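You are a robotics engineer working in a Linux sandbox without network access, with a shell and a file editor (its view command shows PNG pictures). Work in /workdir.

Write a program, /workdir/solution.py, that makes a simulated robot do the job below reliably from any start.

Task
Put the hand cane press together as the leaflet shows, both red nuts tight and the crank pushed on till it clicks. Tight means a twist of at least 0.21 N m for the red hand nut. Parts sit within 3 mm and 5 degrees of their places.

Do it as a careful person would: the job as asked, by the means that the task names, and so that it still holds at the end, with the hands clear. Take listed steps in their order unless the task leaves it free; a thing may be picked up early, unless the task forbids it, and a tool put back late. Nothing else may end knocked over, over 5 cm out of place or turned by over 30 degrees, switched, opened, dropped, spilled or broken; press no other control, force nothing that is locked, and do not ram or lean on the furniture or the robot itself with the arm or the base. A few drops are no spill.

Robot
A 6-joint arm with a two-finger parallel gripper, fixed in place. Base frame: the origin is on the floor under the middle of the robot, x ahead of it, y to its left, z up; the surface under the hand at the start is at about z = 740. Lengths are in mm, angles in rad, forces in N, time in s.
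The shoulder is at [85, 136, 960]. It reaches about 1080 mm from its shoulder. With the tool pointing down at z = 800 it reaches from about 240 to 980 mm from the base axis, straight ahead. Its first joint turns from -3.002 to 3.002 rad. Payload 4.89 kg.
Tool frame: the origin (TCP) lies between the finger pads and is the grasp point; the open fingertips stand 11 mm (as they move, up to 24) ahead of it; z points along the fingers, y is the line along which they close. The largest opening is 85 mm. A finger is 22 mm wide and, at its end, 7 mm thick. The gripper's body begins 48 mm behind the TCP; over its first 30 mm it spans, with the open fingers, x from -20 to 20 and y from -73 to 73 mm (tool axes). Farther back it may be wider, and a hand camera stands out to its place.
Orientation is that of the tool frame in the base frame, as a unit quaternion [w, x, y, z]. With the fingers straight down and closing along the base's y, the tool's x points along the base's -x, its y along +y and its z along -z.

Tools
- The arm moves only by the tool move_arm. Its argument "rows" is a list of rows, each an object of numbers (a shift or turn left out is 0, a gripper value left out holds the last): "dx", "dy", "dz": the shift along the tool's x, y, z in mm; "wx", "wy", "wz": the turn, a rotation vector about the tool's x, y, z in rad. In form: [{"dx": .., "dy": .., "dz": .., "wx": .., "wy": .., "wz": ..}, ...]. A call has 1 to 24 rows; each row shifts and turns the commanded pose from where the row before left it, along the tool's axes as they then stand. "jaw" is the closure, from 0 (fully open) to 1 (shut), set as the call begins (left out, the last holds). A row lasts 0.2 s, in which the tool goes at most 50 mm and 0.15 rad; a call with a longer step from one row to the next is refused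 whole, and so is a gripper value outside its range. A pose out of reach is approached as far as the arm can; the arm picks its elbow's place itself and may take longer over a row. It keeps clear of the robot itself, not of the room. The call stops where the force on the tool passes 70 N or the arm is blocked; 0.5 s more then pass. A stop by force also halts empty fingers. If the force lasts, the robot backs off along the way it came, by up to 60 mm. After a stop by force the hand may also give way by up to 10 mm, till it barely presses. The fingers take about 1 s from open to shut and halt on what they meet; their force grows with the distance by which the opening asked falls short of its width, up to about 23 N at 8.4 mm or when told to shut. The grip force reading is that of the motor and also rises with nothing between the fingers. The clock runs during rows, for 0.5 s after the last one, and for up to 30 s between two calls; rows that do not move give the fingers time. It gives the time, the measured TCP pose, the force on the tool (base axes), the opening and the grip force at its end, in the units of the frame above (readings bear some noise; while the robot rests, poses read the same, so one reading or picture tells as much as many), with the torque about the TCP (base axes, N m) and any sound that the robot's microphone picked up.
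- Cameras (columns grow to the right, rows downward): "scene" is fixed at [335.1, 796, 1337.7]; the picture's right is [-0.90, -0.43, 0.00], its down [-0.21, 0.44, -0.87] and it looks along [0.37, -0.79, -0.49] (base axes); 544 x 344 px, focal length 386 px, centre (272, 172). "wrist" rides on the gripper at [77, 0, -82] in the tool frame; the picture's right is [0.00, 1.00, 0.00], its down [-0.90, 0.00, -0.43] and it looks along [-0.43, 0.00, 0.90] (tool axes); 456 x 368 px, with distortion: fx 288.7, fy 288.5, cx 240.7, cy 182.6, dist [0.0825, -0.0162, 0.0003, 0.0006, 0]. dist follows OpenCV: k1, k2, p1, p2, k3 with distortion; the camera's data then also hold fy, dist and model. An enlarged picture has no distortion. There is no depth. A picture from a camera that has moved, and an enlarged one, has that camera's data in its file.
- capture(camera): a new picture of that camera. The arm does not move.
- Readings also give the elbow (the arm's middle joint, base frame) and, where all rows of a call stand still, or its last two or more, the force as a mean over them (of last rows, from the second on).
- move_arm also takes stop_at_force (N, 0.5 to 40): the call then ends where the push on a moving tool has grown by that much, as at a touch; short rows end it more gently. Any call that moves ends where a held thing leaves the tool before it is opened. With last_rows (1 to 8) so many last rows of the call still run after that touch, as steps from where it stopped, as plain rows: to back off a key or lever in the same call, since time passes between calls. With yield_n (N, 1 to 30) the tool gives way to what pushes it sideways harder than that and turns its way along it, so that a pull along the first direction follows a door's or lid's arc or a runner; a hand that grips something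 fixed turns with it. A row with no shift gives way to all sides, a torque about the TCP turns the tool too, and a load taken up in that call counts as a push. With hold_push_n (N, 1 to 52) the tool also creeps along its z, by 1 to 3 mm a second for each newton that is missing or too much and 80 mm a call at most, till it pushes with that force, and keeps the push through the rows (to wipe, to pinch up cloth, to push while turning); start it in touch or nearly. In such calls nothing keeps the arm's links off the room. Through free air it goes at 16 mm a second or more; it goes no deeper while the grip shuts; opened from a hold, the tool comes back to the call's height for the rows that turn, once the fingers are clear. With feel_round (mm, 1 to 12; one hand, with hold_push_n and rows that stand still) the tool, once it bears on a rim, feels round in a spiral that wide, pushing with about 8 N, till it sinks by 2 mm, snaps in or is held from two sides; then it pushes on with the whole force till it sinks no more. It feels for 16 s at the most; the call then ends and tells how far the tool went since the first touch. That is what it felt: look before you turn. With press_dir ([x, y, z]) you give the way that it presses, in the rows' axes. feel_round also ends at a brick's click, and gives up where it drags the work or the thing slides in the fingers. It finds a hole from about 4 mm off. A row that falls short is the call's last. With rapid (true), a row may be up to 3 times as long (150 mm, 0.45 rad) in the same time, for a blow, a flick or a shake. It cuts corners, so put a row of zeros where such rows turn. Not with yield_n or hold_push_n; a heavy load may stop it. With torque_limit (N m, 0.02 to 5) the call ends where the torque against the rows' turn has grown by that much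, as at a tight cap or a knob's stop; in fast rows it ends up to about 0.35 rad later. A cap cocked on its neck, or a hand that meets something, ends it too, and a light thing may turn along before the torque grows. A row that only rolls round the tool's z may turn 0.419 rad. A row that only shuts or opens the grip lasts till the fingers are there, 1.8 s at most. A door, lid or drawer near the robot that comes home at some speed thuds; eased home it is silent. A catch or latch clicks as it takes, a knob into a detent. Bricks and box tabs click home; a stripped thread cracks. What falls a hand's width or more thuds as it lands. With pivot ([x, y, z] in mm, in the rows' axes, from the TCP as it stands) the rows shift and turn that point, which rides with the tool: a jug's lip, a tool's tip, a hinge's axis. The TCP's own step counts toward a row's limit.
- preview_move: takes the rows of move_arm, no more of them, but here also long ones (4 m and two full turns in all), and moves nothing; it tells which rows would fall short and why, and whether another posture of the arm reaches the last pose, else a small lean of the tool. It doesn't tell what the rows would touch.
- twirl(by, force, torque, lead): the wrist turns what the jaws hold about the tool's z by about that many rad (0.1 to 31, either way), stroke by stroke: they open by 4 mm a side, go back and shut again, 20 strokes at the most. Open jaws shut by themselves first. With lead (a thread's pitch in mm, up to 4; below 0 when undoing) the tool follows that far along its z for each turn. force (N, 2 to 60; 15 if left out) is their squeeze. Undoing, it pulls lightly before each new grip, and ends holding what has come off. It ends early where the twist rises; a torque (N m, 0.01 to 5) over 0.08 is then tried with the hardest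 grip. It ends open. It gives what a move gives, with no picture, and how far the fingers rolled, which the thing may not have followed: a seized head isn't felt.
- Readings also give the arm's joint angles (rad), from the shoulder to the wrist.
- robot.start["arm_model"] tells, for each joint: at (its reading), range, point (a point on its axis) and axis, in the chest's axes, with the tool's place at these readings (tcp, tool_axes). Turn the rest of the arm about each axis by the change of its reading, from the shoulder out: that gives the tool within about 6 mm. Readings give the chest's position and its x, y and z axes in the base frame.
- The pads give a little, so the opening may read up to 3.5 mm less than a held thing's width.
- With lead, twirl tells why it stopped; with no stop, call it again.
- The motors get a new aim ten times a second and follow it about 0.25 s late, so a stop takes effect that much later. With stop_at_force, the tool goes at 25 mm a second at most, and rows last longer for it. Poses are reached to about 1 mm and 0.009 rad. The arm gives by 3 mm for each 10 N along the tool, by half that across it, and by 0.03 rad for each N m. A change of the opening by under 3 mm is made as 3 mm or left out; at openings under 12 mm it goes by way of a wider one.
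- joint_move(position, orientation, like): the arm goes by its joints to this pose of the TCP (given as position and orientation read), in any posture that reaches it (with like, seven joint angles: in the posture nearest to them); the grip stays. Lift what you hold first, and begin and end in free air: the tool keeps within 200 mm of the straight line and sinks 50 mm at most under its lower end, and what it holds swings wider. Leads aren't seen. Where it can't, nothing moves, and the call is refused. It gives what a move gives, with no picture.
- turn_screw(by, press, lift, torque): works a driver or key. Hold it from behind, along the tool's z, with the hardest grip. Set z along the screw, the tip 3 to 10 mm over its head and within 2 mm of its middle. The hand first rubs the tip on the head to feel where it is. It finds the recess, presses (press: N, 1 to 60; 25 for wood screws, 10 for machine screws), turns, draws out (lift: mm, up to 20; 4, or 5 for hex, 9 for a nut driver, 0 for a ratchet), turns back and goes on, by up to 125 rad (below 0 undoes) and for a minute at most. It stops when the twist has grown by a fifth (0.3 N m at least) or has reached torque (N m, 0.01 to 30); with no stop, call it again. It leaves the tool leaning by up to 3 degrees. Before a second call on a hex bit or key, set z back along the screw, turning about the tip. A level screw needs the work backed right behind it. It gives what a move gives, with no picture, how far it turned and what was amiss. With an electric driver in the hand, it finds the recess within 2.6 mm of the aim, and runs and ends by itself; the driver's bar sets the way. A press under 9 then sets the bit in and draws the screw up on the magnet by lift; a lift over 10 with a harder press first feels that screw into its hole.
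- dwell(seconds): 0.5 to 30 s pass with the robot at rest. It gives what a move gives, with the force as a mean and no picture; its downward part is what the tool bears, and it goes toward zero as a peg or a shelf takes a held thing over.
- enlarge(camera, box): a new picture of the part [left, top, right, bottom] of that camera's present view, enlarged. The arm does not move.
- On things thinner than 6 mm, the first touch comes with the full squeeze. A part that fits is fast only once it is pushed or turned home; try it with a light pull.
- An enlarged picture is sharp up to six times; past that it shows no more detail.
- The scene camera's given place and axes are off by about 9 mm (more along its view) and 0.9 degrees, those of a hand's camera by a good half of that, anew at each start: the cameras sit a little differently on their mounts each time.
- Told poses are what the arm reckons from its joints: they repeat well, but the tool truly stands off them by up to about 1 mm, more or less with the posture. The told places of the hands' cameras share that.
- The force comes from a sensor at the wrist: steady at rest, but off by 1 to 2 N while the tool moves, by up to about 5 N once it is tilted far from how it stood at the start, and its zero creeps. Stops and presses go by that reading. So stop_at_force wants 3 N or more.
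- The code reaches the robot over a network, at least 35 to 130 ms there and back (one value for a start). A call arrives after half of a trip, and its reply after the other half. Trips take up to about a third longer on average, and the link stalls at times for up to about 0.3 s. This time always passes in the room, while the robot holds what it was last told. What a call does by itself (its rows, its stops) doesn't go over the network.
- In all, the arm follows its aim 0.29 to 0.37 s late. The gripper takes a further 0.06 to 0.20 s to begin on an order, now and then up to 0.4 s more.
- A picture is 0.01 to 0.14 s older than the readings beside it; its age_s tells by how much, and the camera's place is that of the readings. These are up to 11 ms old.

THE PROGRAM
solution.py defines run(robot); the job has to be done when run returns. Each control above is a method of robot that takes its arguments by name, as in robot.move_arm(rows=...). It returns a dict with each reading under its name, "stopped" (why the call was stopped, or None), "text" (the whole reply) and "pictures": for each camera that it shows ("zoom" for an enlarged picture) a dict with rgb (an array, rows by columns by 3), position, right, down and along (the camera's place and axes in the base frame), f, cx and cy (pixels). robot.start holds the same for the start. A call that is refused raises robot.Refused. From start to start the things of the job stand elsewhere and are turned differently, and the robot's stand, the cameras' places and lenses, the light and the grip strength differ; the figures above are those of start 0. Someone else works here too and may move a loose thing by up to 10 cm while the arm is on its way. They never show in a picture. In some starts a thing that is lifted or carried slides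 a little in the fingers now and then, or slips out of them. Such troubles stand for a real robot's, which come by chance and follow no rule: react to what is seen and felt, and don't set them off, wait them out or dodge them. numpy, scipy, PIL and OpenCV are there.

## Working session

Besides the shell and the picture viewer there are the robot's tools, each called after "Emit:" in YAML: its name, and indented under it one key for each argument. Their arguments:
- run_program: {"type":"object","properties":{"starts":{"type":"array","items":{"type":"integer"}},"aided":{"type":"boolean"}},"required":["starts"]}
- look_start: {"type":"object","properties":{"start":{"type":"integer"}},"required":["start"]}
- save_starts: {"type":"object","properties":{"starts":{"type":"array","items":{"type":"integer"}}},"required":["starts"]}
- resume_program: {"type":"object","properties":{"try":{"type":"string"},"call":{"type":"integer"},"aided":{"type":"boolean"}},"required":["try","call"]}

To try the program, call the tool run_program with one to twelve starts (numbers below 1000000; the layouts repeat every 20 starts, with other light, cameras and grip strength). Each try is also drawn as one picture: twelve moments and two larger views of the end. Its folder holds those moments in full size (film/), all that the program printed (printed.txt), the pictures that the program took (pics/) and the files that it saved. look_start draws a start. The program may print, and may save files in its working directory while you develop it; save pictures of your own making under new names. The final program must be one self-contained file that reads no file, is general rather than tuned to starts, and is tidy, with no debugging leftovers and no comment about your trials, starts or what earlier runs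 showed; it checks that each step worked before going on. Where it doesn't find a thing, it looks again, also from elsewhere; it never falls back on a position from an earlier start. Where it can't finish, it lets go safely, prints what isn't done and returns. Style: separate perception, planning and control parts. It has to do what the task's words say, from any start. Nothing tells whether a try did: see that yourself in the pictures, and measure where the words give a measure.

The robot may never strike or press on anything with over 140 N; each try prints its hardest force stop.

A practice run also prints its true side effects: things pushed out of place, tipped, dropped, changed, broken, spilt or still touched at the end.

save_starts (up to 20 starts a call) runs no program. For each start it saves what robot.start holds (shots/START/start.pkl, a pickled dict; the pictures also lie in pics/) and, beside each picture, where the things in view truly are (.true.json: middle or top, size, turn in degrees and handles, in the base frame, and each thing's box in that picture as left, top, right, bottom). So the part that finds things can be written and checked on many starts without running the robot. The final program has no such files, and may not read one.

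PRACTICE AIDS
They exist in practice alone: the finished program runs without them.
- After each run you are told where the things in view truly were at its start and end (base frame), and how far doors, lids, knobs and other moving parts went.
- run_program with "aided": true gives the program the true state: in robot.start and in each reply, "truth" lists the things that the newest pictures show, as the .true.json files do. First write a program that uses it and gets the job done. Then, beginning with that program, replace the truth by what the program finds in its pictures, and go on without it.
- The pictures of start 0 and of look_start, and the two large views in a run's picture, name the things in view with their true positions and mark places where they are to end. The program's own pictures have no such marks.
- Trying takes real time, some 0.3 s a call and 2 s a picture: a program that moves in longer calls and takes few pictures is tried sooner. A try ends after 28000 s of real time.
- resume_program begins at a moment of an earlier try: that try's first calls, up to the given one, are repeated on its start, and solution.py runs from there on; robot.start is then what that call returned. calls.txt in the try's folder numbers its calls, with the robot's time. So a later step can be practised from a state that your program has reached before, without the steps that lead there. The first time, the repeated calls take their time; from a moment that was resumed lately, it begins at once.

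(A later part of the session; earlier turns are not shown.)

```bash
cd /workdir && cat src/25_kinds.py src/30_perception.py
```

```text
@dataclass(frozen=True)
class Hold:
    """A way to grip a part, in the part's own axes."""
    centre: tuple       # the point between the pads
    closing: int        # the axis along which they close
    width: float
    depth: float        # how far the fingertips go past the centre
    rock: float = 0.0   # how far the shutting fingers lean the part over its lower edge
    roll: float = 0.0   # how far the closing axis is turned about the part's y, on a round part


@dataclass(frozen=True, eq=False)
class Kind:
    name: str
    shape: Shape
    colour: str
    folds: int = 2              # in how many turns about its z it looks the same; 0 for all
    rests: tuple = (SAME,)      # the ways in which it is laid out on the table
    seat: Shape = None          # what it is laid out in, in its own axes
    holds: tuple = ()
    patch: tuple = (0, np.inf)  # the area, in mm^2, that its colour may cover in a view from above

    @property
    def twins(self):
        """The turns about its z after which it is the same part."""
        count = self.folds or 12
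        return [spin(Z, 2 * np.pi * i / count) for i in range(count)]


FRAME = Kind("frame", frame_shape(), "green")
LEAFLET = Kind("leaflet", leaflet_shape(), "pale", folds=1)
PAN = Kind("juice pan", pan_shape(), "pale", patch=(2500, 25000), holds=(
    *(Hold((side * 60.75, 0, 18), 0, 1.5, 8) for side in SIDES),
    *(Hold((0, side * 46.75, 18), 1, 1.5, 8) for side in SIDES)))
SIEVE = Kind("juice sieve", sieve_shape(), "pale", patch=(2500, 25000), holds=(
    *(Hold((side * 52, 0, 31), 0, 3, 5) for side in SIDES),
    *(Hold((side * 52, 0, 28), 1, 30, 6) for side in SIDES)))
LONG_ROLLER, SHORT_ROLLER = (
    Kind(f"{length}-shaft roller", roller_shape(length == "long"), "pale", folds=1, rests=(shift(z=40),),
         seat=cradle_shape(), patch=(1500, 16000), holds=(Hold((0, 6, 0), 0, 47.8, 11),))
    for length in ("long", "short"))
BRONZE = Kind("bronze bearing", bearing_shape(50, 2), "bronze", patch=(60, 4000),
              holds=(Hold((0, 0, 42), 1, 23, 8), Hold((0, 0, 42), 0, 40, 8)))
NYLON = Kind("nylon bearing", bearing_shape(40, 1), "pale", patch=(300, 3500),
             holds=(Hold((0, 0, 34), 1, 23, 5.5), Hold((0, 0, 32), 0, 40, 8)))
GUARD = Kind("feed guard", guard_shape(), "pale", rests=(shift(z=6),), seat=stand_shape(), patch=(60, 14000),
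             holds=tuple(Hold((0, y, 81), 0, 4, 5, rock) for y in (0, 20, -20)
                         for rock in (0, 0.07, -0.07, 0.14, -0.14, 0.21, -0.21, 0.28, -0.28)))
BRIDGE = Kind("top bridge", bridge_shape(), "green", patch=(1000, 12000), holds=(Hold((0, 0, 18), 0, 14, 6),))
NUT = Kind("red hand nut", nut_shape(), "red", folds=0, patch=(200, 2000), holds=(Hold((0, 0, 15), 0, 31.7, 5),))
CRANK = Kind("hand crank", crank_shape(), "green", folds=1, patch=(300, 3000),
             rests=(shift(z=12), shift(z=12) @ spin(X, np.pi)),
             holds=(Hold((CRANK_THROW, -40, 0), 0, 24, 7), Hold((28, -16.5, 0), 1, 7.7, 6),
                    *(Hold((CRANK_THROW, -40, 0), 0, 24, 4, roll=0.25 * side) for side in SIDES),
                    Hold((CRANK_THROW, -58, 0), 2, 24, 6)))


@dataclass(frozen=True, eq=False)
class Step:
    """A step of the leaflet."""
    kind: Kind
    goal: np.ndarray    # the part's place, in the press's axes
    clear: float        # this far from its place it is clear of the press
    entry: float        # this far from its place it meets its guides
    short: float = 2.3  # sliding it in gets it at least this near to its place


STEPS = (
    Step(PAN, shift(z=PLATE_TOP), 185, 5),
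    Step(SIEVE, shift(z=PLATE_TOP + 4), 185, 22),
    Step(LONG_ROLLER, shift(z=LOWER_AXIS), 125, 12),
    *(Step(BRONZE, shift(0, side * CHEEK_Y, LOWER_AXIS), 112, POST_TOP - LOWER_AXIS) for side in SIDES),
    Step(SHORT_ROLLER, shift(z=UPPER_AXIS), 75, 12),
    *(Step(NYLON, shift(0, side * CHEEK_Y, UPPER_AXIS), 62, POST_TOP - UPPER_AXIS) for side in SIDES),
    Step(GUARD, shift(*GUARD_SEAT), 130, RAIL_TOP - GUARD_SEAT[2]),
    Step(BRIDGE, shift(z=POST_TOP), 30, STUD_TOP - POST_TOP),
    *(Step(NUT, shift(side * STUD_X, side * CHEEK_Y, BRIDGE_TOP), 22, STUD_TOP - BRIDGE_TOP, 9.5) for side in SIDES),
    Step(CRANK, shift(0, COLLAR_Y, LOWER_AXIS) @ spin(Y, np.pi / 2), 28, COLLAR_Y - SHAFT_END_Y, 9),
)
KINDS = tuple(dict.fromkeys(step.kind for step in STEPS))


@dataclass(eq=False)
class Part(Body):
    kind: Kind = None
    support: float = 0.0    # the share of its edges that the pictures bore out

    def at(self, place):
        return Part(self.shape, place, self.kind, self.support)

    def near(self, other, distance, angle):
        return np.linalg.norm(self.middle - other.middle) < distance and gap(self.pose, other.pose)[1] < angle


def part_at(kind, place):
    return Part(kind.shape, place, kind)


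# ======================================================================================
# PERCEPTION.  Colours say where to search; the models' edges say what is there, and where.
# ======================================================================================

ON_TABLE = (5.0, 5.0, 0.3, 0.002, 0.002, 0.1)     # spreads of a pose: three shifts, three turns
FREE = (4.0, 4.0, 4.0, 0.06, 0.06, 0.06)
WOOD = np.array([0.23, -0.25])                    # the chroma of bare wood in white light
MOUNT_SPREAD = (6.0, 6.0, 6.0, 0.01, 0.01, 0.01)


def camera_of(data):
    axes = np.stack([data["right"], data["down"], data["along"]], 1)
    return pose(data["position"], Rotation.from_matrix(axes).as_matrix())


@dataclass
class Mount:
    """How a camera is told to sit on the tool, and what is wrong with that."""
    seat: np.ndarray
    error: np.ndarray = field(default_factory=SAME.copy)


class Picture:
    def __init__(self, data, mount=None, opening=None):
        self.rgb = np.asarray(data["rgb"], np.float32)
        self.size = np.array(self.rgb.shape[1::-1])
        self.focal, self.centre = data["f"], np.array([data["cx"], data["cy"]]) - 0.5
        self.told = camera_of(data)
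        self.mount = mount or Mount(SAME)
        self.tool = self.told @ inverse(self.mount.seat)
        self.screens = [hand_at(self.tool, opening)] if mount else []
        self._flows = {}

    @property
    def camera(self):
        return self.told @ self.mount.error

    @cached_property
    def soft(self):
        return cv2.GaussianBlur(np.sqrt(self.rgb * 255), (0, 0), 0.8)

    @cached_property
    def slopes(self):
        return [cv2.Sobel(self.soft, cv2.CV_32F, *order, scale=1 / 8) for order in ((1, 0), (0, 1))]

    @cached_property
    def grain(self):
        """The slope of brightness that mere noise has in this picture."""
        return max(0.7, float(np.percentile(np.linalg.norm(np.dstack(self.slopes), axis=2), 35)))

    @cached_property
    def chroma(self):
        """log(red / green) and log(blue / green), which light and shade leave alone."""
        logs = np.log(cv2.GaussianBlur(self.rgb, (0, 0), 1.0) + 8)
        return logs[..., [0, 2]] - logs[..., [1]]

    def flow(self, blur):
        """The edges' normals with their angles doubled: of length 1 at a clear edge, 0 at none."""
        blur = max(1, round(blur))
        if blur not in self._flows:
            u, v = self.slopes
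            tensor = np.dstack([(u * u - v * v).sum(2), (2 * u * v).sum(2), (u * u + v * v).sum(2)])
            tensor = cv2.GaussianBlur(tensor, (0, 0), blur)
            self._flows[blur] = tensor[..., :2] / (tensor[..., 2:] + (2.5 * self.grain) ** 2 + 25 / blur)
        return self._flows[blur]

    def project(self, points):
        local = carry(inverse(self.camera), points)
        return local[..., :2] / np.maximum(local[..., 2:], 1.0) * self.focal + self.centre

    def pixels_per_mm(self, point):
        return self.focal / max(carry(inverse(self.camera), point)[2], 1.0)

    def contains(self, pixels, margin=4.0):
        return ((pixels > margin) & (pixels < self.size - 1 - margin)).all(-1)

    def shows(self, body):
        return self.contains(self.project(carry(body.pose, body.shape.corners))).mean()

    def on_level(self, pixel, height):
        """Where the ray through a pixel meets a level plane; None if it doesn't."""
        ray = self.camera[:3, :3] @ np.r_[(pixel - self.centre) / self.focal, 1]
        return self.camera[:3, 3] + ray * (height - self.camera[2, 3]) / ray[2] if ray[2] < -0.1 else None

    def edges(self, body, spacing, screens=()):
        """The body's edge points that aren't hidden, their pixels and the edges' normals there."""
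        eye = self.camera[:3, 3]
        points, directions = body.shape.edges_from(carry(inverse(body.pose), eye), spacing)
        points = carry(body.pose, points)
        pixels = self.project(points)
        along = self.project(points + directions @ body.pose[:3, :3].T) - pixels
        keep = np.linalg.norm(along, axis=1) > 0.3 * self.pixels_per_mm(body.middle)
        for screen in (*self.screens, *screens):
            keep[keep] = ~screen.hides(points[keep], eye)
        return points[keep], pixels[keep], unit(along[keep]) @ np.array([[0.0, 1.0], [-1.0, 0.0]])

    def nearest_edges(self, pixels, normals, reach):
        """How far along each normal the picture has an edge, and how clear that is (0 to 1)."""
        ticks = np.arange(-int(2.5 * reach) - 3, int(2.5 * reach) + 4.0)
        line = pixels[:, None] + ticks[:, None] * normals[:, None]
        sideways = normals[:, None, ::-1] * (1, -1)
        strips = [cv2.remap(self.soft, (line + k * sideways).astype(np.float32), None, cv2.INTER_LINEAR,
                            borderMode=cv2.BORDER_REPLICATE) for k in range(-2, 3)]
        profile = sum(strips) / 5
        slope = np.linalg.norm(profile[:, 2:] - profile[:, :-2], axis=2) / 2
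        askew = np.linalg.norm(strips[4] + strips[3] - strips[1] - strips[0], axis=2)[:, 2:-2] / 6
        before, peak, after = slope[:, :-2], slope[:, 1:-1], slope[:, 2:]
        real = (peak >= before) & (peak > after) & (peak > 1.5 * self.grain) & (askew < 0.4 * peak)
        offsets = ticks[2:-2] + np.where(real, (before - after) / np.minimum(before - 2 * peak + after, -1e-6) / 2, 0)
        clarity = np.where(real, peak / (peak + 7), 0)
        chosen = np.arange(len(pixels)), np.argmax(clarity * np.exp(-0.5 * (offsets / (1.5 * reach)) ** 2), 1)
        return offsets[chosen], clarity[chosen]


@dataclass
class Matches:
    """Edge points of a model that are paired with edges in a picture."""
    points: np.ndarray
    across: np.ndarray      # the way in space in which a point crosses its edge in the picture
    misses: np.ndarray      # how far off that way the picture's edge lies, in mm
    clarity: np.ndarray
    reach: np.ndarray       # the miss that is still to be expected, in mm

    @staticmethod
    def join(parts):
        return Matches(*map(np.concatenate, zip(*(vars(part).values() for part in parts))))

    def effect(self, axes):
        """How a small motion, given in `axes`, carries each point across its edge."""
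        return np.hstack([self.across @ axes[:3, :3],
                          np.cross(self.points - axes[:3, 3], self.across) @ axes[:3, :3]])

    def borne_out(self):
        return (self.clarity > 0) & (np.abs(self.misses) < self.reach)


def spacing_for(shape):
    return max(1.0, round(shape.radius / 30))


def match(body, picture, screens, reach=0.0):
    points, pixels, normals = picture.edges(body, spacing_for(body.shape), screens)
    inside = picture.contains(pixels)
    points, pixels, normals = points[inside], pixels[inside], normals[inside]
    zoom = picture.pixels_per_mm(body.middle)
    reach = max(1.1, max(reach, 0.35) * zoom)
    offsets, clarity = picture.nearest_edges(pixels, normals, reach) if len(points) else np.zeros((2, 0))
    mm = carry(inverse(picture.camera), points)[:, 2] / picture.focal
    across = np.c_[normals, -np.sum(normals * (pixels - picture.centre), 1) / picture.focal]
    return Matches(points, across @ picture.camera[:3, :3].T, offsets * mm, clarity, reach * mm)


def solve(effect, matches, spread, so_far=0.0):
    """The change of some unknowns that best explains the misses, outliers aside."""
    prior = 1 / np.square(spread)
    change = np.zeros(len(prior))
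    for _ in range(6):
        left = (matches.misses - effect @ change) / (0.7 * matches.reach)
        weighted = effect.T * matches.clarity / (matches.reach * (1 + left ** 2)) ** 2
        change = np.linalg.solve(weighted @ effect + np.diag(prior), weighted @ matches.misses - prior * so_far)
    return change


def support_of(body, pictures, screens=()):
    """The share of the body's edges in view that the pictures bear out."""
    borne = np.concatenate([match(body, picture, screens).borne_out() for picture in pictures])
    return float(borne.sum() / (len(borne) + 5))


def align(part, pictures, screens=(), spread=ON_TABLE, axes=None, reach=3.0, start=None):
    """The part, moved by what `spread` allows in `axes` till its edges lie on the pictures'."""
    axes = pose(part.middle) if axes is None else axes
    moved = start or part
    motion = six_of(about(inverse(axes), moved.pose @ inverse(part.pose)))
    for share in (1.0, 0.6, 0.35, 0.2, 0.0, 0.0):
        matches = Matches.join([match(moved, picture, screens, reach * share) for picture in pictures])
        motion += solve(matches.effect(axes @ shift(*motion[:3])), matches, spread, motion)
        moved = part.at(about(axes, nudge(motion)) @ part.pose)
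    moved.support = support_of(moved, pictures, screens)
    return moved


def search(part, pictures, reach, sweep, screens=(), spread=ON_TABLE, axes=None):
    """The best fit of a part that may be shifted across the z of `axes` and turned about it."""
    axes = pose(part.middle) if axes is None else axes
    step = max(1.2, part.shape.radius / 25)
    ticks = np.linspace(-reach, reach, 2 * int(np.ceil(reach / step)) + 1)
    angles = np.linspace(-sweep, sweep, 2 * int(np.ceil(sweep * part.shape.radius / step / 1.5)) + 1)
    shifts = np.stack(np.meshgrid(ticks, ticks, indexing="ij"), -1).reshape(-1, 2)
    scores = np.zeros((len(angles), len(shifts)))
    for picture in pictures:
        flow = picture.flow(0.5 * step * picture.pixels_per_mm(part.middle))
        to_pixels = np.array([[picture.focal, 0, 0], [0, picture.focal, 0], [*picture.centre, 1]])
        moves = (shifts @ axes[:3, :2].T @ picture.camera[:3, :3] @ to_pixels).T.astype(np.float32)
        for row, angle in zip(scores, angles):
            turned = part.at(about(axes, spin(Z, angle)) @ part.pose)
            points, _, normals = picture.edges(turned, 3 * spacing_for(part.shape))
            if len(points):
                local = (carry(inverse(picture.camera), points) @ to_pixels).T.astype(np.float32)
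                u, v, depth = (np.add.outer(move, start) for move, start in zip(moves, local))
                doubled = np.c_[normals[:, 0] ** 2 - normals[:, 1] ** 2, 2 * normals.prod(1)].astype(np.float32)
                row += cv2.remap(flow, u / depth, v / depth, cv2.INTER_NEAREST).reshape(len(row), -1) @ doubled.ravel()
    scores = scores.reshape(len(angles), len(ticks), len(ticks))
    peaks = np.argwhere((scores == maximum_filter(scores, 3)) & (scores >= min(0.8 * scores.max(), scores.max())))
    fits = []
    for angle, u, v in sorted(peaks, key=lambda peak: -scores[tuple(peak)])[:3]:
        moved = shift(ticks[u], ticks[v])
        start = part.at(about(axes, moved @ spin(Z, angles[angle])) @ part.pose)
        fits.append(align(start, pictures, screens, spread, axes @ moved, step))
    return max(fits, key=lambda fit: fit.support)


def locate(part, pictures, screens, spread, axes, reach, sweep):
    """Where a part is that most likely hasn't moved, but may have."""
    near = align(part, pictures, screens, spread, axes, 2.0)
    far = search(part, pictures, reach, sweep, screens, spread, axes)
    far = align(part, pictures, screens, spread, axes, 1.0, far)
    return far if far.support > near.support + 0.08 else near


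def calibrate(frame, pictures, mount):
    """Corrects the camera's mount from views of the frame; gives the frame's place."""
    for reach in (16.0, 2.0):
        matches, effects = [], []
        for picture in pictures:
            seen = search(frame, [picture], reach, 0.03, spread=(*FREE[:3], 0.01, 0.01, 0.03))
            found = match(seen, picture, ())
            assumed = carry(frame.pose @ inverse(seen.pose), found.points)
            found.clarity = found.clarity * found.borne_out()
            found.misses = found.misses + np.sum((found.points - assumed) * found.across, 1)
            found.reach = np.full(len(assumed), reach / 2)
            matches.append(found)
            effects.append(np.hstack([found.effect(frame.pose), -found.effect(picture.camera)]))
        change = solve(np.vstack(effects), Matches.join(matches), (20, 20, 0.3, 0.001, 0.001, 0.1, *MOUNT_SPREAD))
        frame = frame.at(frame.pose @ nudge(change[:6]))
        mount.error = mount.error @ nudge(change[6:])
    frame.support = support_of(frame, pictures)
    return frame


def feature_support(feature, part, pictures):
    """How well the pictures show a feature where it would be on the part."""
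    return support_of(Body(feature, part.pose), pictures, [part])


def colour_mask(picture, colour, wood):
    redder, bluer = np.moveaxis(picture.chroma - wood, 2, 0)
    return {"green": (redder < -0.38) & (bluer < 0.2),
            "red": (redder > -0.02) & (redder + 2 * bluer > 0.42),
            "bronze": (bluer < -0.4) & (redder < 0.6),
            "pale": (redder < -0.13) & (redder > -0.38) & (bluer > 0.13),
            "wood": (abs(redder + 0.7 * bluer) < 0.12) & (abs(bluer) < 0.3)}[colour]


@dataclass
class Patch:
    """A patch of one colour in a picture."""
    picture: Picture
    colour: str
    pixel: np.ndarray
    area: float         # in mm^2, were it on the table
    on_wood: float      # the share of wood round it

    def place(self, height):
        return self.picture.on_level(self.pixel, TABLE_Z + height)


def patches(picture, colour, wood=WOOD):
    """The patches of a colour, the largest first."""
    mask = cv2.morphologyEx(colour_mask(picture, colour, wood).astype(np.uint8), cv2.MORPH_CLOSE, np.ones((5, 5)))
    _, labels, stats, centres = cv2.connectedComponentsWithStats(mask)
    timber, found = colour_mask(picture, "wood", wood), []
    for label in np.flatnonzero(stats[:, cv2.CC_STAT_AREA] >= 15):
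        point = picture.on_level(centres[label], TABLE_Z)
        if label and point is not None:
            ring = (cv2.dilate((labels == label).astype(np.uint8), np.ones((25, 25))) > 0) & (labels != label)
            area = stats[label, cv2.CC_STAT_AREA] / picture.pixels_per_mm(point) ** 2
            found.append(Patch(picture, colour, centres[label], area, timber[ring].sum() / (ring.sum() + 1)))
    return sorted(found, key=lambda patch: -patch.area)


def seek(kind, rest, point, pictures, reach, screens=()):
    """The best fit of a kind that rests on the table somewhere near a point."""
    middle = carry(rest, kind.shape.middle)
    part = part_at(kind, shift(point[0] - middle[0], point[1] - middle[1], TABLE_Z) @ rest)
    return search(part, pictures, reach, np.pi / kind.folds if kind.folds else 0.0, screens)


def wood_colour(pictures):
    return np.median(np.vstack([picture.chroma[::4, ::4].reshape(-1, 2) for picture in pictures]), 0)


def wood_round(part, picture, wood):
    """The share of bare wood just outside the part's outline."""
    inside = np.zeros(picture.rgb.shape[:2], np.uint8)
    for _, _, corners in part.shape.solids:
        pixels = picture.project(carry(part.pose, corners)).round().astype(np.int32)
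        cv2.fillConvexPoly(inside, cv2.convexHull(pixels), 1)
    away = cv2.distanceTransform(1 - inside, cv2.DIST_L2, 3) / picture.pixels_per_mm(part.middle)
    ring = (away > 3) & (away < 9)
    return colour_mask(picture, "wood", wood)[ring].sum() / (ring.sum() + 1)


def likeness(part, picture, wood):
    """How far a fit on the table is to be believed; only the crank's stub tells the rollers apart."""
    if part.kind in (LONG_ROLLER, SHORT_ROLLER):
        if (feature_support(CRANK_STUB, part, [picture]) > 0.3) != (part.kind is LONG_ROLLER):
            return 0.0
    return part.support * wood_round(part, picture, wood) * picture.shows(part)


def kinds_for(patch, kinds):
    return [kind for kind in kinds if kind.colour == patch.colour and kind.patch[0] < patch.area < kind.patch[1]]


def recognise(patch, kinds, picture, wood, screens):
    """The part that a patch of colour belongs to, as told by a picture from close by; or None."""
    fits = []
    for kind in kinds_for(patch, kinds):
        for rest in kind.rests:
            point = patch.place(0.8 * carry(rest, kind.shape.corners)[:, 2].max())
            fit = seek(kind, rest, point, [picture], 12 + 0.6 * kind.shape.radius, screens)
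            fit = align(fit, [picture, patch.picture], screens, (5.0, 5.0, 1.0, *ON_TABLE[3:]), reach=2.0)
            fit.support = likeness(fit, picture, wood)
            fits.append(fit)
    log("fits", [(fit.kind.name.split()[-1][:4], fit.support) for fit in fits])
    return max((fit for fit in fits if fit.support > 0.33), key=lambda fit: fit.support, default=None)
```

```bash
cd /workdir && cat src/40_planning.py src/50_control.py
```

```text
# ======================================================================================
# PLANNING.  Reach, clearance, routes, viewpoints and grasps.
# ======================================================================================

DOWN = np.diag([-1.0, 1.0, -1.0])
SHOULDER = np.array([60.0, 0.0, 960.0])
UPPER_ARM, FOREARM, SIDE_OFFSET, WRIST_OFFSET, HAND_LENGTH = 425.0, 392.0, 134.0, 100.0, 242.0
LINK_RADIUS = 62.0
ROLL_LIMIT = 2.95
LOOSE_HEIGHT = 95.0     # the hand travels above whatever may have been put down unseen
SIGHT_LINE = unit([0.0, -0.27, 1.0])    # in the camera's axes: the middle of what the fingers leave free


class Posture:
    """How the arm stands, elbow up, with its tool at a pose."""

    def __init__(self, tool):
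        along = tool[:3, 2]
        wrist = tool[:3, 3] - HAND_LENGTH * along
        out = wrist - SHOULDER
        self.heading = bearing_of(out) - np.arcsin(min(1.0, SIDE_OFFSET / np.hypot(*out[:2])))
        self.ahead = np.array([np.cos(self.heading), np.sin(self.heading), 0.0])
        left = np.cross(Z, self.ahead)
        link = unit(np.cross(along, left))
        self.roll = np.arctan2(along @ np.cross(tool[:3, 0], link), -link @ tool[:3, 0])
        knuckle = wrist - WRIST_OFFSET * link
        span = knuckle - SIDE_OFFSET * left - SHOULDER
        self.stretch = length = float(np.linalg.norm(span))
        rise = np.arctan2(span[2], span @ self.ahead) + np.arccos(np.clip(
            (UPPER_ARM ** 2 + length ** 2 - FOREARM ** 2) / (2 * UPPER_ARM * length), -1, 1))
        elbow = SHOULDER + UPPER_ARM * (np.cos(rise) * self.ahead + np.sin(rise) * Z)
        self.links = np.vstack([np.linspace(elbow, SHOULDER + span, 9), knuckle, wrist])
        self.slack = min(UPPER_ARM + FOREARM - 6 - length, span @ self.ahead - 130,
                         100 * (ROLL_LIMIT - abs(self.roll)), 100 * (0.9 - abs(along @ left)))


def reachable(tool, slack=0.0):
    return Posture(tool).slack >= slack


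def tool_down(position, yaw, lean=(0, 0, 0)):
    return pose(position, turn(lean) @ turn(yaw * Z) @ DOWN)


def lean_and_yaw(tool):
    lean = swing(-Z, tool[:3, 2])
    return lean, bearing_of(-turn(-lean) @ tool[:3, 0])


class Leg:
    """A straight move on which the hand turns the way that its wrist allows."""

    def __init__(self, start, end):
        (lean, yaw), (last_lean, last_yaw) = lean_and_yaw(start), lean_and_yaw(end)
        first, last = Posture(start), Posture(end)
        by_joints = wrap(last.heading - first.heading) - (last.roll - first.roll)
        self.start = np.r_[start[:3, 3], yaw, lean]
        self.change = np.r_[end[:3, 3] - start[:3, 3], by_joints + wrap(last_yaw - yaw - by_joints), last_lean - lean]
        self.length = max(np.linalg.norm(self.change[:3]),
                          300 * (abs(self.change[3]) + np.linalg.norm(self.change[4:])))

    def at(self, share):
        now = self.start + share * self.change
        return tool_down(now[:3], now[3], now[4:])

    def samples(self, spacing):
        return [self.at(share) for share in np.linspace(0, 1, 2 + int(self.length / spacing))]


@dataclass
class Room:
    """What the arm has to keep clear of."""
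    bodies: list
    floor: float = TABLE_Z

    def clearance(self, tool, opening, load=None, enough=30.0):
        """The least gap round the arm, its hand and the load, which is placed in the tool's axes."""
        moving = [hand_at(tool, opening), *([Body(load.shape, tool @ load.pose)] if load else [])]
        links = Posture(tool).links
        least = min(enough, links[:, 2].min() - LINK_RADIUS - self.floor,
                    *(one.lowest() - self.floor for one in moving))
        for body in self.bodies:
            least = min(least, -body.depth(links).max() - LINK_RADIUS,
                        *(one.clearance(body, enough) for one in moving))
        return least

    def allows(self, tools, opening, load=None, margin=1.0):
        return (all(map(reachable, tools))
                and all(self.clearance(tool, opening, load, margin + 1) >= margin for tool in tools))

    def passes(self, leg, opening, load, margin, ends):
        """Whether a leg keeps a margin, which dwindles towards the ends of the whole way."""
        tools = leg.samples(20)[1:]
        return all(reachable(tool, -4) for tool in tools) and all(
            self.clearance(tool, opening, load, margin + 1) >= min(margin, *(0.2 * gap(tool, end)[0] - 1 for end in ends))
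            for tool in tools)

    def route(self, start, end, opening, load=None):
        """The corners of the lowest safe way between two poses: up, across and down; or None."""
        aloft = Room(self.bodies, max(self.floor, TABLE_Z + LOOSE_HEIGHT))
        tightest = min(3.0, *(self.clearance(tool, opening, load) for tool in (start, end))) - 2
        top = max(start[2, 3], end[2, 3])
        for height in (TABLE_Z, *np.arange(top, max(top + 100, TABLE_Z + 500), 45)):
            first, last = (raised(tool, height) if tool[2, 3] < height else tool for tool in (start, end))
            if (aloft.passes(Leg(first, last), opening, load, 25, (start, end))
                    and all(self.passes(Leg(*ends), opening, load, tightest, ends) for ends in ((start, first), (last, end)))):
                return [corner for corner in (first, last) if corner is not start and corner is not end] + [end]
        return None


def raised(tool, height):
    """The pose lifted to a height, and drawn in towards the shoulder as far as that needs."""
    lifted = shift(z=height - tool[2, 3]) @ tool
    for _ in range(30):
        posture = Posture(lifted)
        if posture.stretch < UPPER_ARM + FOREARM - 10:
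            break
        lifted = pose(-8 * posture.ahead) @ lifted
    return lifted


def effort(start, end):
    return Leg(start, end).length


def viewpoints(room, seat, now, target, distance, side=None, slant=0.0, screens=()):
    """Tool poses from which the hand's camera has a target in plain view, the best first.

    `side` is the bearing of the camera from the target; `slant` leans the hand further that way.
    """
    outward = np.cross(unit((target - SHOULDER) * (1, 1, 0)), Z)
    choices = []
    for yaw, stretch in itertools.product(np.arange(12) * np.pi / 6, (0.0, 0.25, 0.5, 0.75)):
        backward = np.array([np.sin(yaw), -np.cos(yaw), 0.0])
        tool = tool_down((0, 0, 0), yaw, stretch * outward + slant * backward)
        camera = tool @ seat
        tool = pose(target - carry(camera, distance * SIGHT_LINE)) @ tool
        if reachable(tool, 15):
            off_side = 0.0 if side is None else abs(wrap(yaw + np.pi - side))
            choices.append((effort(now, tool) + 1500 * stretch + 2500 * off_side, tool))
    for _, tool in sorted(choices, key=lambda choice: choice[0]):
        eye = (tool @ seat)[:3, 3]
        blocked = any(body.hides(target[None], eye)[0] and body.depth(target[None])[0] < -5 for body in screens)
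        if not blocked and room.clearance(tool, FULL_OPENING) >= 25:
            yield tool


APPROACH = 60.0     # the hand stops this far short of a grasp, to look
LIFT = 35.0
RELEASE = 6.0       # how much wider than the part the fingers open to let go
TILTS = np.radians([0, *(side * tilt for tilt in (5, 10, 16, 23, 30, 38, 46, 55) for side in SIDES)])


@dataclass
class Grasp:
    hold: Hold
    grip: np.ndarray    # the tool in the part's axes, once it is held
    cost: float

    def tool_at(self, place):
        return place @ spin(Y, self.hold.rock) @ self.grip

    def way_out(self, place):
        return place[:3, :3] @ turn(self.hold.rock * Y) @ place[2, :3]


def backed_off(tool, distance):
    return tool @ shift(z=-distance)


def grasps_of(part):
    """All ways to take a part as it lies, the plainest first."""
    down = -part.pose[2, :3]
    grasps = []
    for hold, tilt, side, twin in itertools.product(part.kind.holds, TILTS, SIDES,
                                                    [SAME] if part.kind.folds else part.kind.twins[:6]):
        closing = side * turn(hold.roll * Y) @ twin[:3, hold.closing]
        if abs(closing @ down) < 0.4:
            along = turn(tilt * closing) @ unit(down - closing * (closing @ down))
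            depth = hold.depth - min(2.0, 8 * abs(np.sin(tilt)))
            grip = pose(hold.centre + along * (depth - tip_reach(hold.width)),
                        np.stack([np.cross(closing, along), closing, along], 1))
            awkward = 4 * abs(hold.rock) + abs(hold.roll) + 0.005 * np.hypot(*(hold.centre - part.shape.middle)[:2])
            grasps.append(Grasp(hold, grip, abs(tilt) + awkward + 0.3 * (hold.closing != part.kind.holds[0].closing)))
    return sorted(grasps, key=lambda grasp: grasp.cost)


def opening_for(room, part, grasp, margin=1.0):
    """How wide the fingers may come to a grasp; None if the hand can't come, shut and lift there."""
    tool, width = grasp.tool_at(part.pose), grasp.hold.width
    way_in = [backed_off(tool, distance) for distance in np.linspace(0, APPROACH, 5)]
    lifted = pose(LIFT * grasp.way_out(part.pose)) @ tool
    way_out = [tool, *(raised(lifted, lifted[2, 3] + up) for up in range(0, 151, 30))]
    if all(map(reachable, (*way_in, lifted))) and room.allows(way_out, width, margin=margin):
        way_in += [raised(way_in[-1], way_in[-1][2, 3] + up) for up in range(30, 121, 30)]
        for spare in (22, 14, 8):
            opening = min(FULL_OPENING, width + spare + 2 * abs(grasp.hold.rock) * grasp.hold.centre[2])
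            if room.allows(way_in, opening, margin=max(margin, spare / 5)) and Room([part], 0).allows(way_in, opening):
                return opening
    return None


def can_fit(room, step, goal, way, grasp, margin=0.5):
    """Whether the hand can bring a part to its place along `way`, let go and leave."""
    tools = [pose(way * distance) @ goal @ grasp.grip
             for distance in np.linspace(0, step.clear, 2 + int(step.clear / 20))]
    return all(reachable(tool, 4 * margin) for tool in tools) and room.allows(tools, grasp.hold.width + RELEASE, margin=margin)


def way_of(step, press):
    """The direction in which a part would come off the press."""
    return -press[:3, 1] if step.kind is CRANK else press[:3, 2]


def goals_of(step, press):
    """The poses in which the hand may bring a part home; the crank goes on with its arm level."""
    if step.kind is CRANK:
        return [press @ step.goal @ spin(Y, side * np.pi / 2) for side in (-1, 1)]
    return [press @ step.goal @ twin for twin in step.kind.twins]


def plan_fitting(room, part, step, press):
    """The grasp and the goal by which a part goes from where it lies into the press, or None."""
    way = way_of(step, press)
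    grasps = grasps_of(part)
    for grasp, margin in sorted(itertools.product(grasps, (4.0, 1.0)), key=lambda pair: pair[0].cost + 0.5 / pair[1]):
        start = grasp.tool_at(part.pose)
        if reachable(start) and opening_for(room, part, grasp, margin):
            for goal in sorted(goals_of(step, press), key=lambda goal: effort(start, goal @ grasp.grip)):
                if can_fit(room, step, goal, way, grasp):
                    return grasp, goal
    return None


def plan_detour(room, part, step, press, spots):
    """A grasp and a free place on the table from where the part can be fitted, or None."""
    takes = list(itertools.islice((grasp for grasp in grasps_of(part) if opening_for(room, part, grasp)), 12))
    heading = bearing_of(part.pose[:3, 0])
    for spot in sorted(spots, key=lambda spot: np.linalg.norm(spot - part.middle)) if takes else ():
        for yaw, rest in itertools.product(heading + np.radians([0, 45, -45, 90, -90, 135, -135, 180]), part.kind.rests):
            place = pose(spot) @ spin(Z, yaw) @ shift(*-carry(rest, part.shape.middle)[:2]) @ rest
            staged = part.at(place)
            if all(staged.clearance(body) > 15 for body in room.bodies):
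                grasp = next((grasp for grasp in takes if opening_for(room, staged, grasp)), None)
                onward = grasp and plan_fitting(room, staged, step, press)
                if onward and onward[0].cost < 0.45 and reachable(onward[0].tool_at(place), 12):
                    return grasp, place
    return None


def plan_swing(room, tool, held, hanging):
    """Tool poses that turn the held crank about its shaft towards hanging, as far as there is room."""
    side = np.sign(rotvec_of(hanging.pose[:3, :3].T @ held.pose[:3, :3])[1])
    tools = (about(hanging.pose, spin(Y, -side * angle)) @ tool for angle in np.arange(0.05, 0.81, 0.05))
    return list(itertools.takewhile(
        lambda tool: room.allows([tool, backed_off(tool, 25)], held.kind.holds[0].width + 10), tools))


def plan_push(room, crank, now):
    """The pose in which the edge of the shut fingertips touches the middle of the crank's hub."""
    way = crank.pose[:3, 1]
    for slope, side in itertools.product((0.8, 0.6, 1.0, 0.4, 0.25), SIDES):
        along = np.sin(slope) * way - np.cos(slope) * Z
        leading = np.cos(slope) * way + np.sin(slope) * Z
        tool = pose(carry(crank.pose, (0, -HUB_LENGTH, 0)) - tip_reach(0) * along - 10.5 * leading,
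                    np.stack([-side * leading, np.cross(along, -side * leading), along], 1))
        tools = [pose(way * distance) @ tool for distance in (-25, -10, 2)]
        if room.allows(tools, 0, margin=4) and room.route(now, tools[0], 0):
            return tool
    return None


def free_spots(press, parts):
    """Places within reach on that stretch of the table over which the parts were laid out."""
    middles = carry(inverse(press), [part.middle for part in parts])[:, :2]
    grid = itertools.product(*(np.arange(low + 20, high - 10, 25.0) for low, high in zip(middles.min(0), middles.max(0))))
    spots = (carry(press, (x, y, 0)) for x, y in grid)
    return [spot for spot in spots if 400 < np.hypot(*(spot - SHOULDER)[:2]) < 940]


# ======================================================================================
# CONTROL.  Moves, touches, the grip and the cameras.
# ======================================================================================

ROWS_PER_CALL = 24


class Trouble(Exception):
    """Something didn't go as planned; the step may be tried again."""


def row_between(start, end):
    return dict(zip(("dx", "dy", "dz", "wx", "wy", "wz"), map(float, six_of(inverse(start) @ end))))


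def eased(leg, pace):
    """Poses along a leg, a row apart, that start and end gently."""
    for count in itertools.count(1):
        steps = np.minimum(pace, 8.0 * np.minimum(np.arange(1, count + 1), np.arange(count, 0, -1)) - 4)
        if steps.sum() >= leg.length:
            return [leg.at(share) for share in np.cumsum(steps) / steps.sum()]


class Arm:
    def __init__(self, robot):
        self.robot = robot
        self.heard_click = False    # since the fingers last shut or opened
        self.note(robot.start)

    def note(self, reply):
        w, x, y, z = reply["orientation"]
        self.tool = pose(reply["position"], Rotation.from_quat([x, y, z, w]).as_matrix())
        self.opening = float(np.clip(reply["gripper_width"], 0, FULL_OPENING))
        self.force = np.array(reply["contact_force"], float)
        self.reply = reply
        sounds = " ".join(line for line in reply.get("text", "").splitlines() if line.startswith("heard"))
        self.heard_click |= "snap" in sounds or "click" in sounds
        return reply

    def follow(self, tools, rest=0, **options):
        """Goes through the poses, a row each, and rests for some rows; tells why it stopped early."""
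        rows = [*map(row_between, [self.tool, *tools], tools), *[{}] * rest]
        for first in range(0, len(rows), ROWS_PER_CALL):
            stopped = self.note(self.robot.move_arm(rows=rows[first:first + ROWS_PER_CALL], **options))["stopped"]
            if stopped:
                return stopped
        return None

    def go(self, *corners, pace=40.0):
        """Moves through free air along straight legs."""
        tools = [tool for leg in map(Leg, (self.tool, *corners), corners) for tool in eased(leg, pace)]
        stopped = self.follow(tools, rest=2)
        if stopped:
            raise Trouble(f"a move was {stopped}")

    def settle(self, target, way, within=0.4):
        """Comes exactly to a pose, last moving against `way`; the joints ignore very small steps."""
        for _ in range(4):
            distance, angle = gap(self.tool, target)
            if distance < within and angle < 0.015 * within:
                return
            self.follow([pose(way * back) @ target for back in (6, 6, 3, 0)], rest=2)

    def feel(self, target, force, gentle=(0.0, 0.0)):
        """Moves straight to a pose, slowly over its first and last mm; True if a touch stopped it."""
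        leg = Leg(self.tool, target)
        length = max(leg.length, 1.0)
        marks = [*np.arange(1.5, gentle[0], 1.5), *np.arange(gentle[0] + 20, length - gentle[1], 20),
                 *(length - np.arange(0, gentle[1] + 0.1, 1.5))]
        shares = sorted(mark / length for mark in marks if 0 < mark <= length)
        return bool(self.follow([leg.at(share) for share in shares], stop_at_force=force))

    def press(self, way, force, **options):
        """Pushes along a direction with a force, for a few seconds."""
        self.follow([], rest=12, hold_push_n=force, press_dir=(way @ self.tool[:3, :3]).tolist(), **options)

    def feel_round(self, way):
        self.press(way, 10, feel_round=3)

    def twirl(self, torque, pitch):
        """Screws down what is between the fingers; gives their turn and the twist that ended it."""
        reply = self.note(self.robot.twirl(by=31, force=15, torque=torque, lead=pitch))
        why = reply["stopped"] or ""
        slipped = re.search(r"at about ([\d.]+) N m", why)
        return reply["fingers rolled"], torque if "rose to the torque" in why else float(slipped[1]) if slipped else 0.0

    def rest(self):
        self.note(self.robot.dwell(seconds=1.5))

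    def set_opening(self, opening):
        if opening < FULL_OPENING or self.opening < FULL_OPENING - 2:
            self.follow([], rest=1, jaw=float(np.clip(1 - opening / FULL_OPENING, 0, 1)))
        self.heard_click = False

    def holds(self, width):
        """Whether the shut fingers are on something of this width."""
        return max(1.8, width - 3.5) < self.opening < width + 4


class Eyes:
    def __init__(self, robot, arm):
        self.robot, self.arm = robot, arm
        self.lens = robot.start["pictures"]["wrist"]
        self.mount = Mount(inverse(arm.tool) @ camera_of(self.lens))

    def scene(self):
        return Picture(self.robot.capture(camera="scene")["pictures"]["scene"])

    def close_up(self, points):
        """An enlarged picture of the hand's camera that takes in these points."""
        local = carry(inverse(self.arm.tool @ self.mount.seat @ self.mount.error), points)
        flat = local[:, :2] / np.maximum(local[:, 2:], 20.0)
        size = np.array(self.lens["rgb"].shape[1::-1])
        flat *= 1 + self.lens["dist"][0] * np.minimum(1, np.sum(flat ** 2, 1, keepdims=True))
        pixels = np.clip(flat * self.lens["f"] + (self.lens["cx"], self.lens["cy"]), 0, size)
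        half = size / 2 * np.clip(np.max(np.ptp(pixels, axis=0) / size), 1 / 6, 1)
        centre = np.clip((pixels.min(0) + pixels.max(0)) / 2, half, size - half)
        box = [int(round(edge)) for edge in (*(centre - half), *(centre + half))]
        data = self.robot.enlarge(camera="wrist", box=box)["pictures"]["zoom"]
        return Picture(data, self.mount, self.arm.opening)
```

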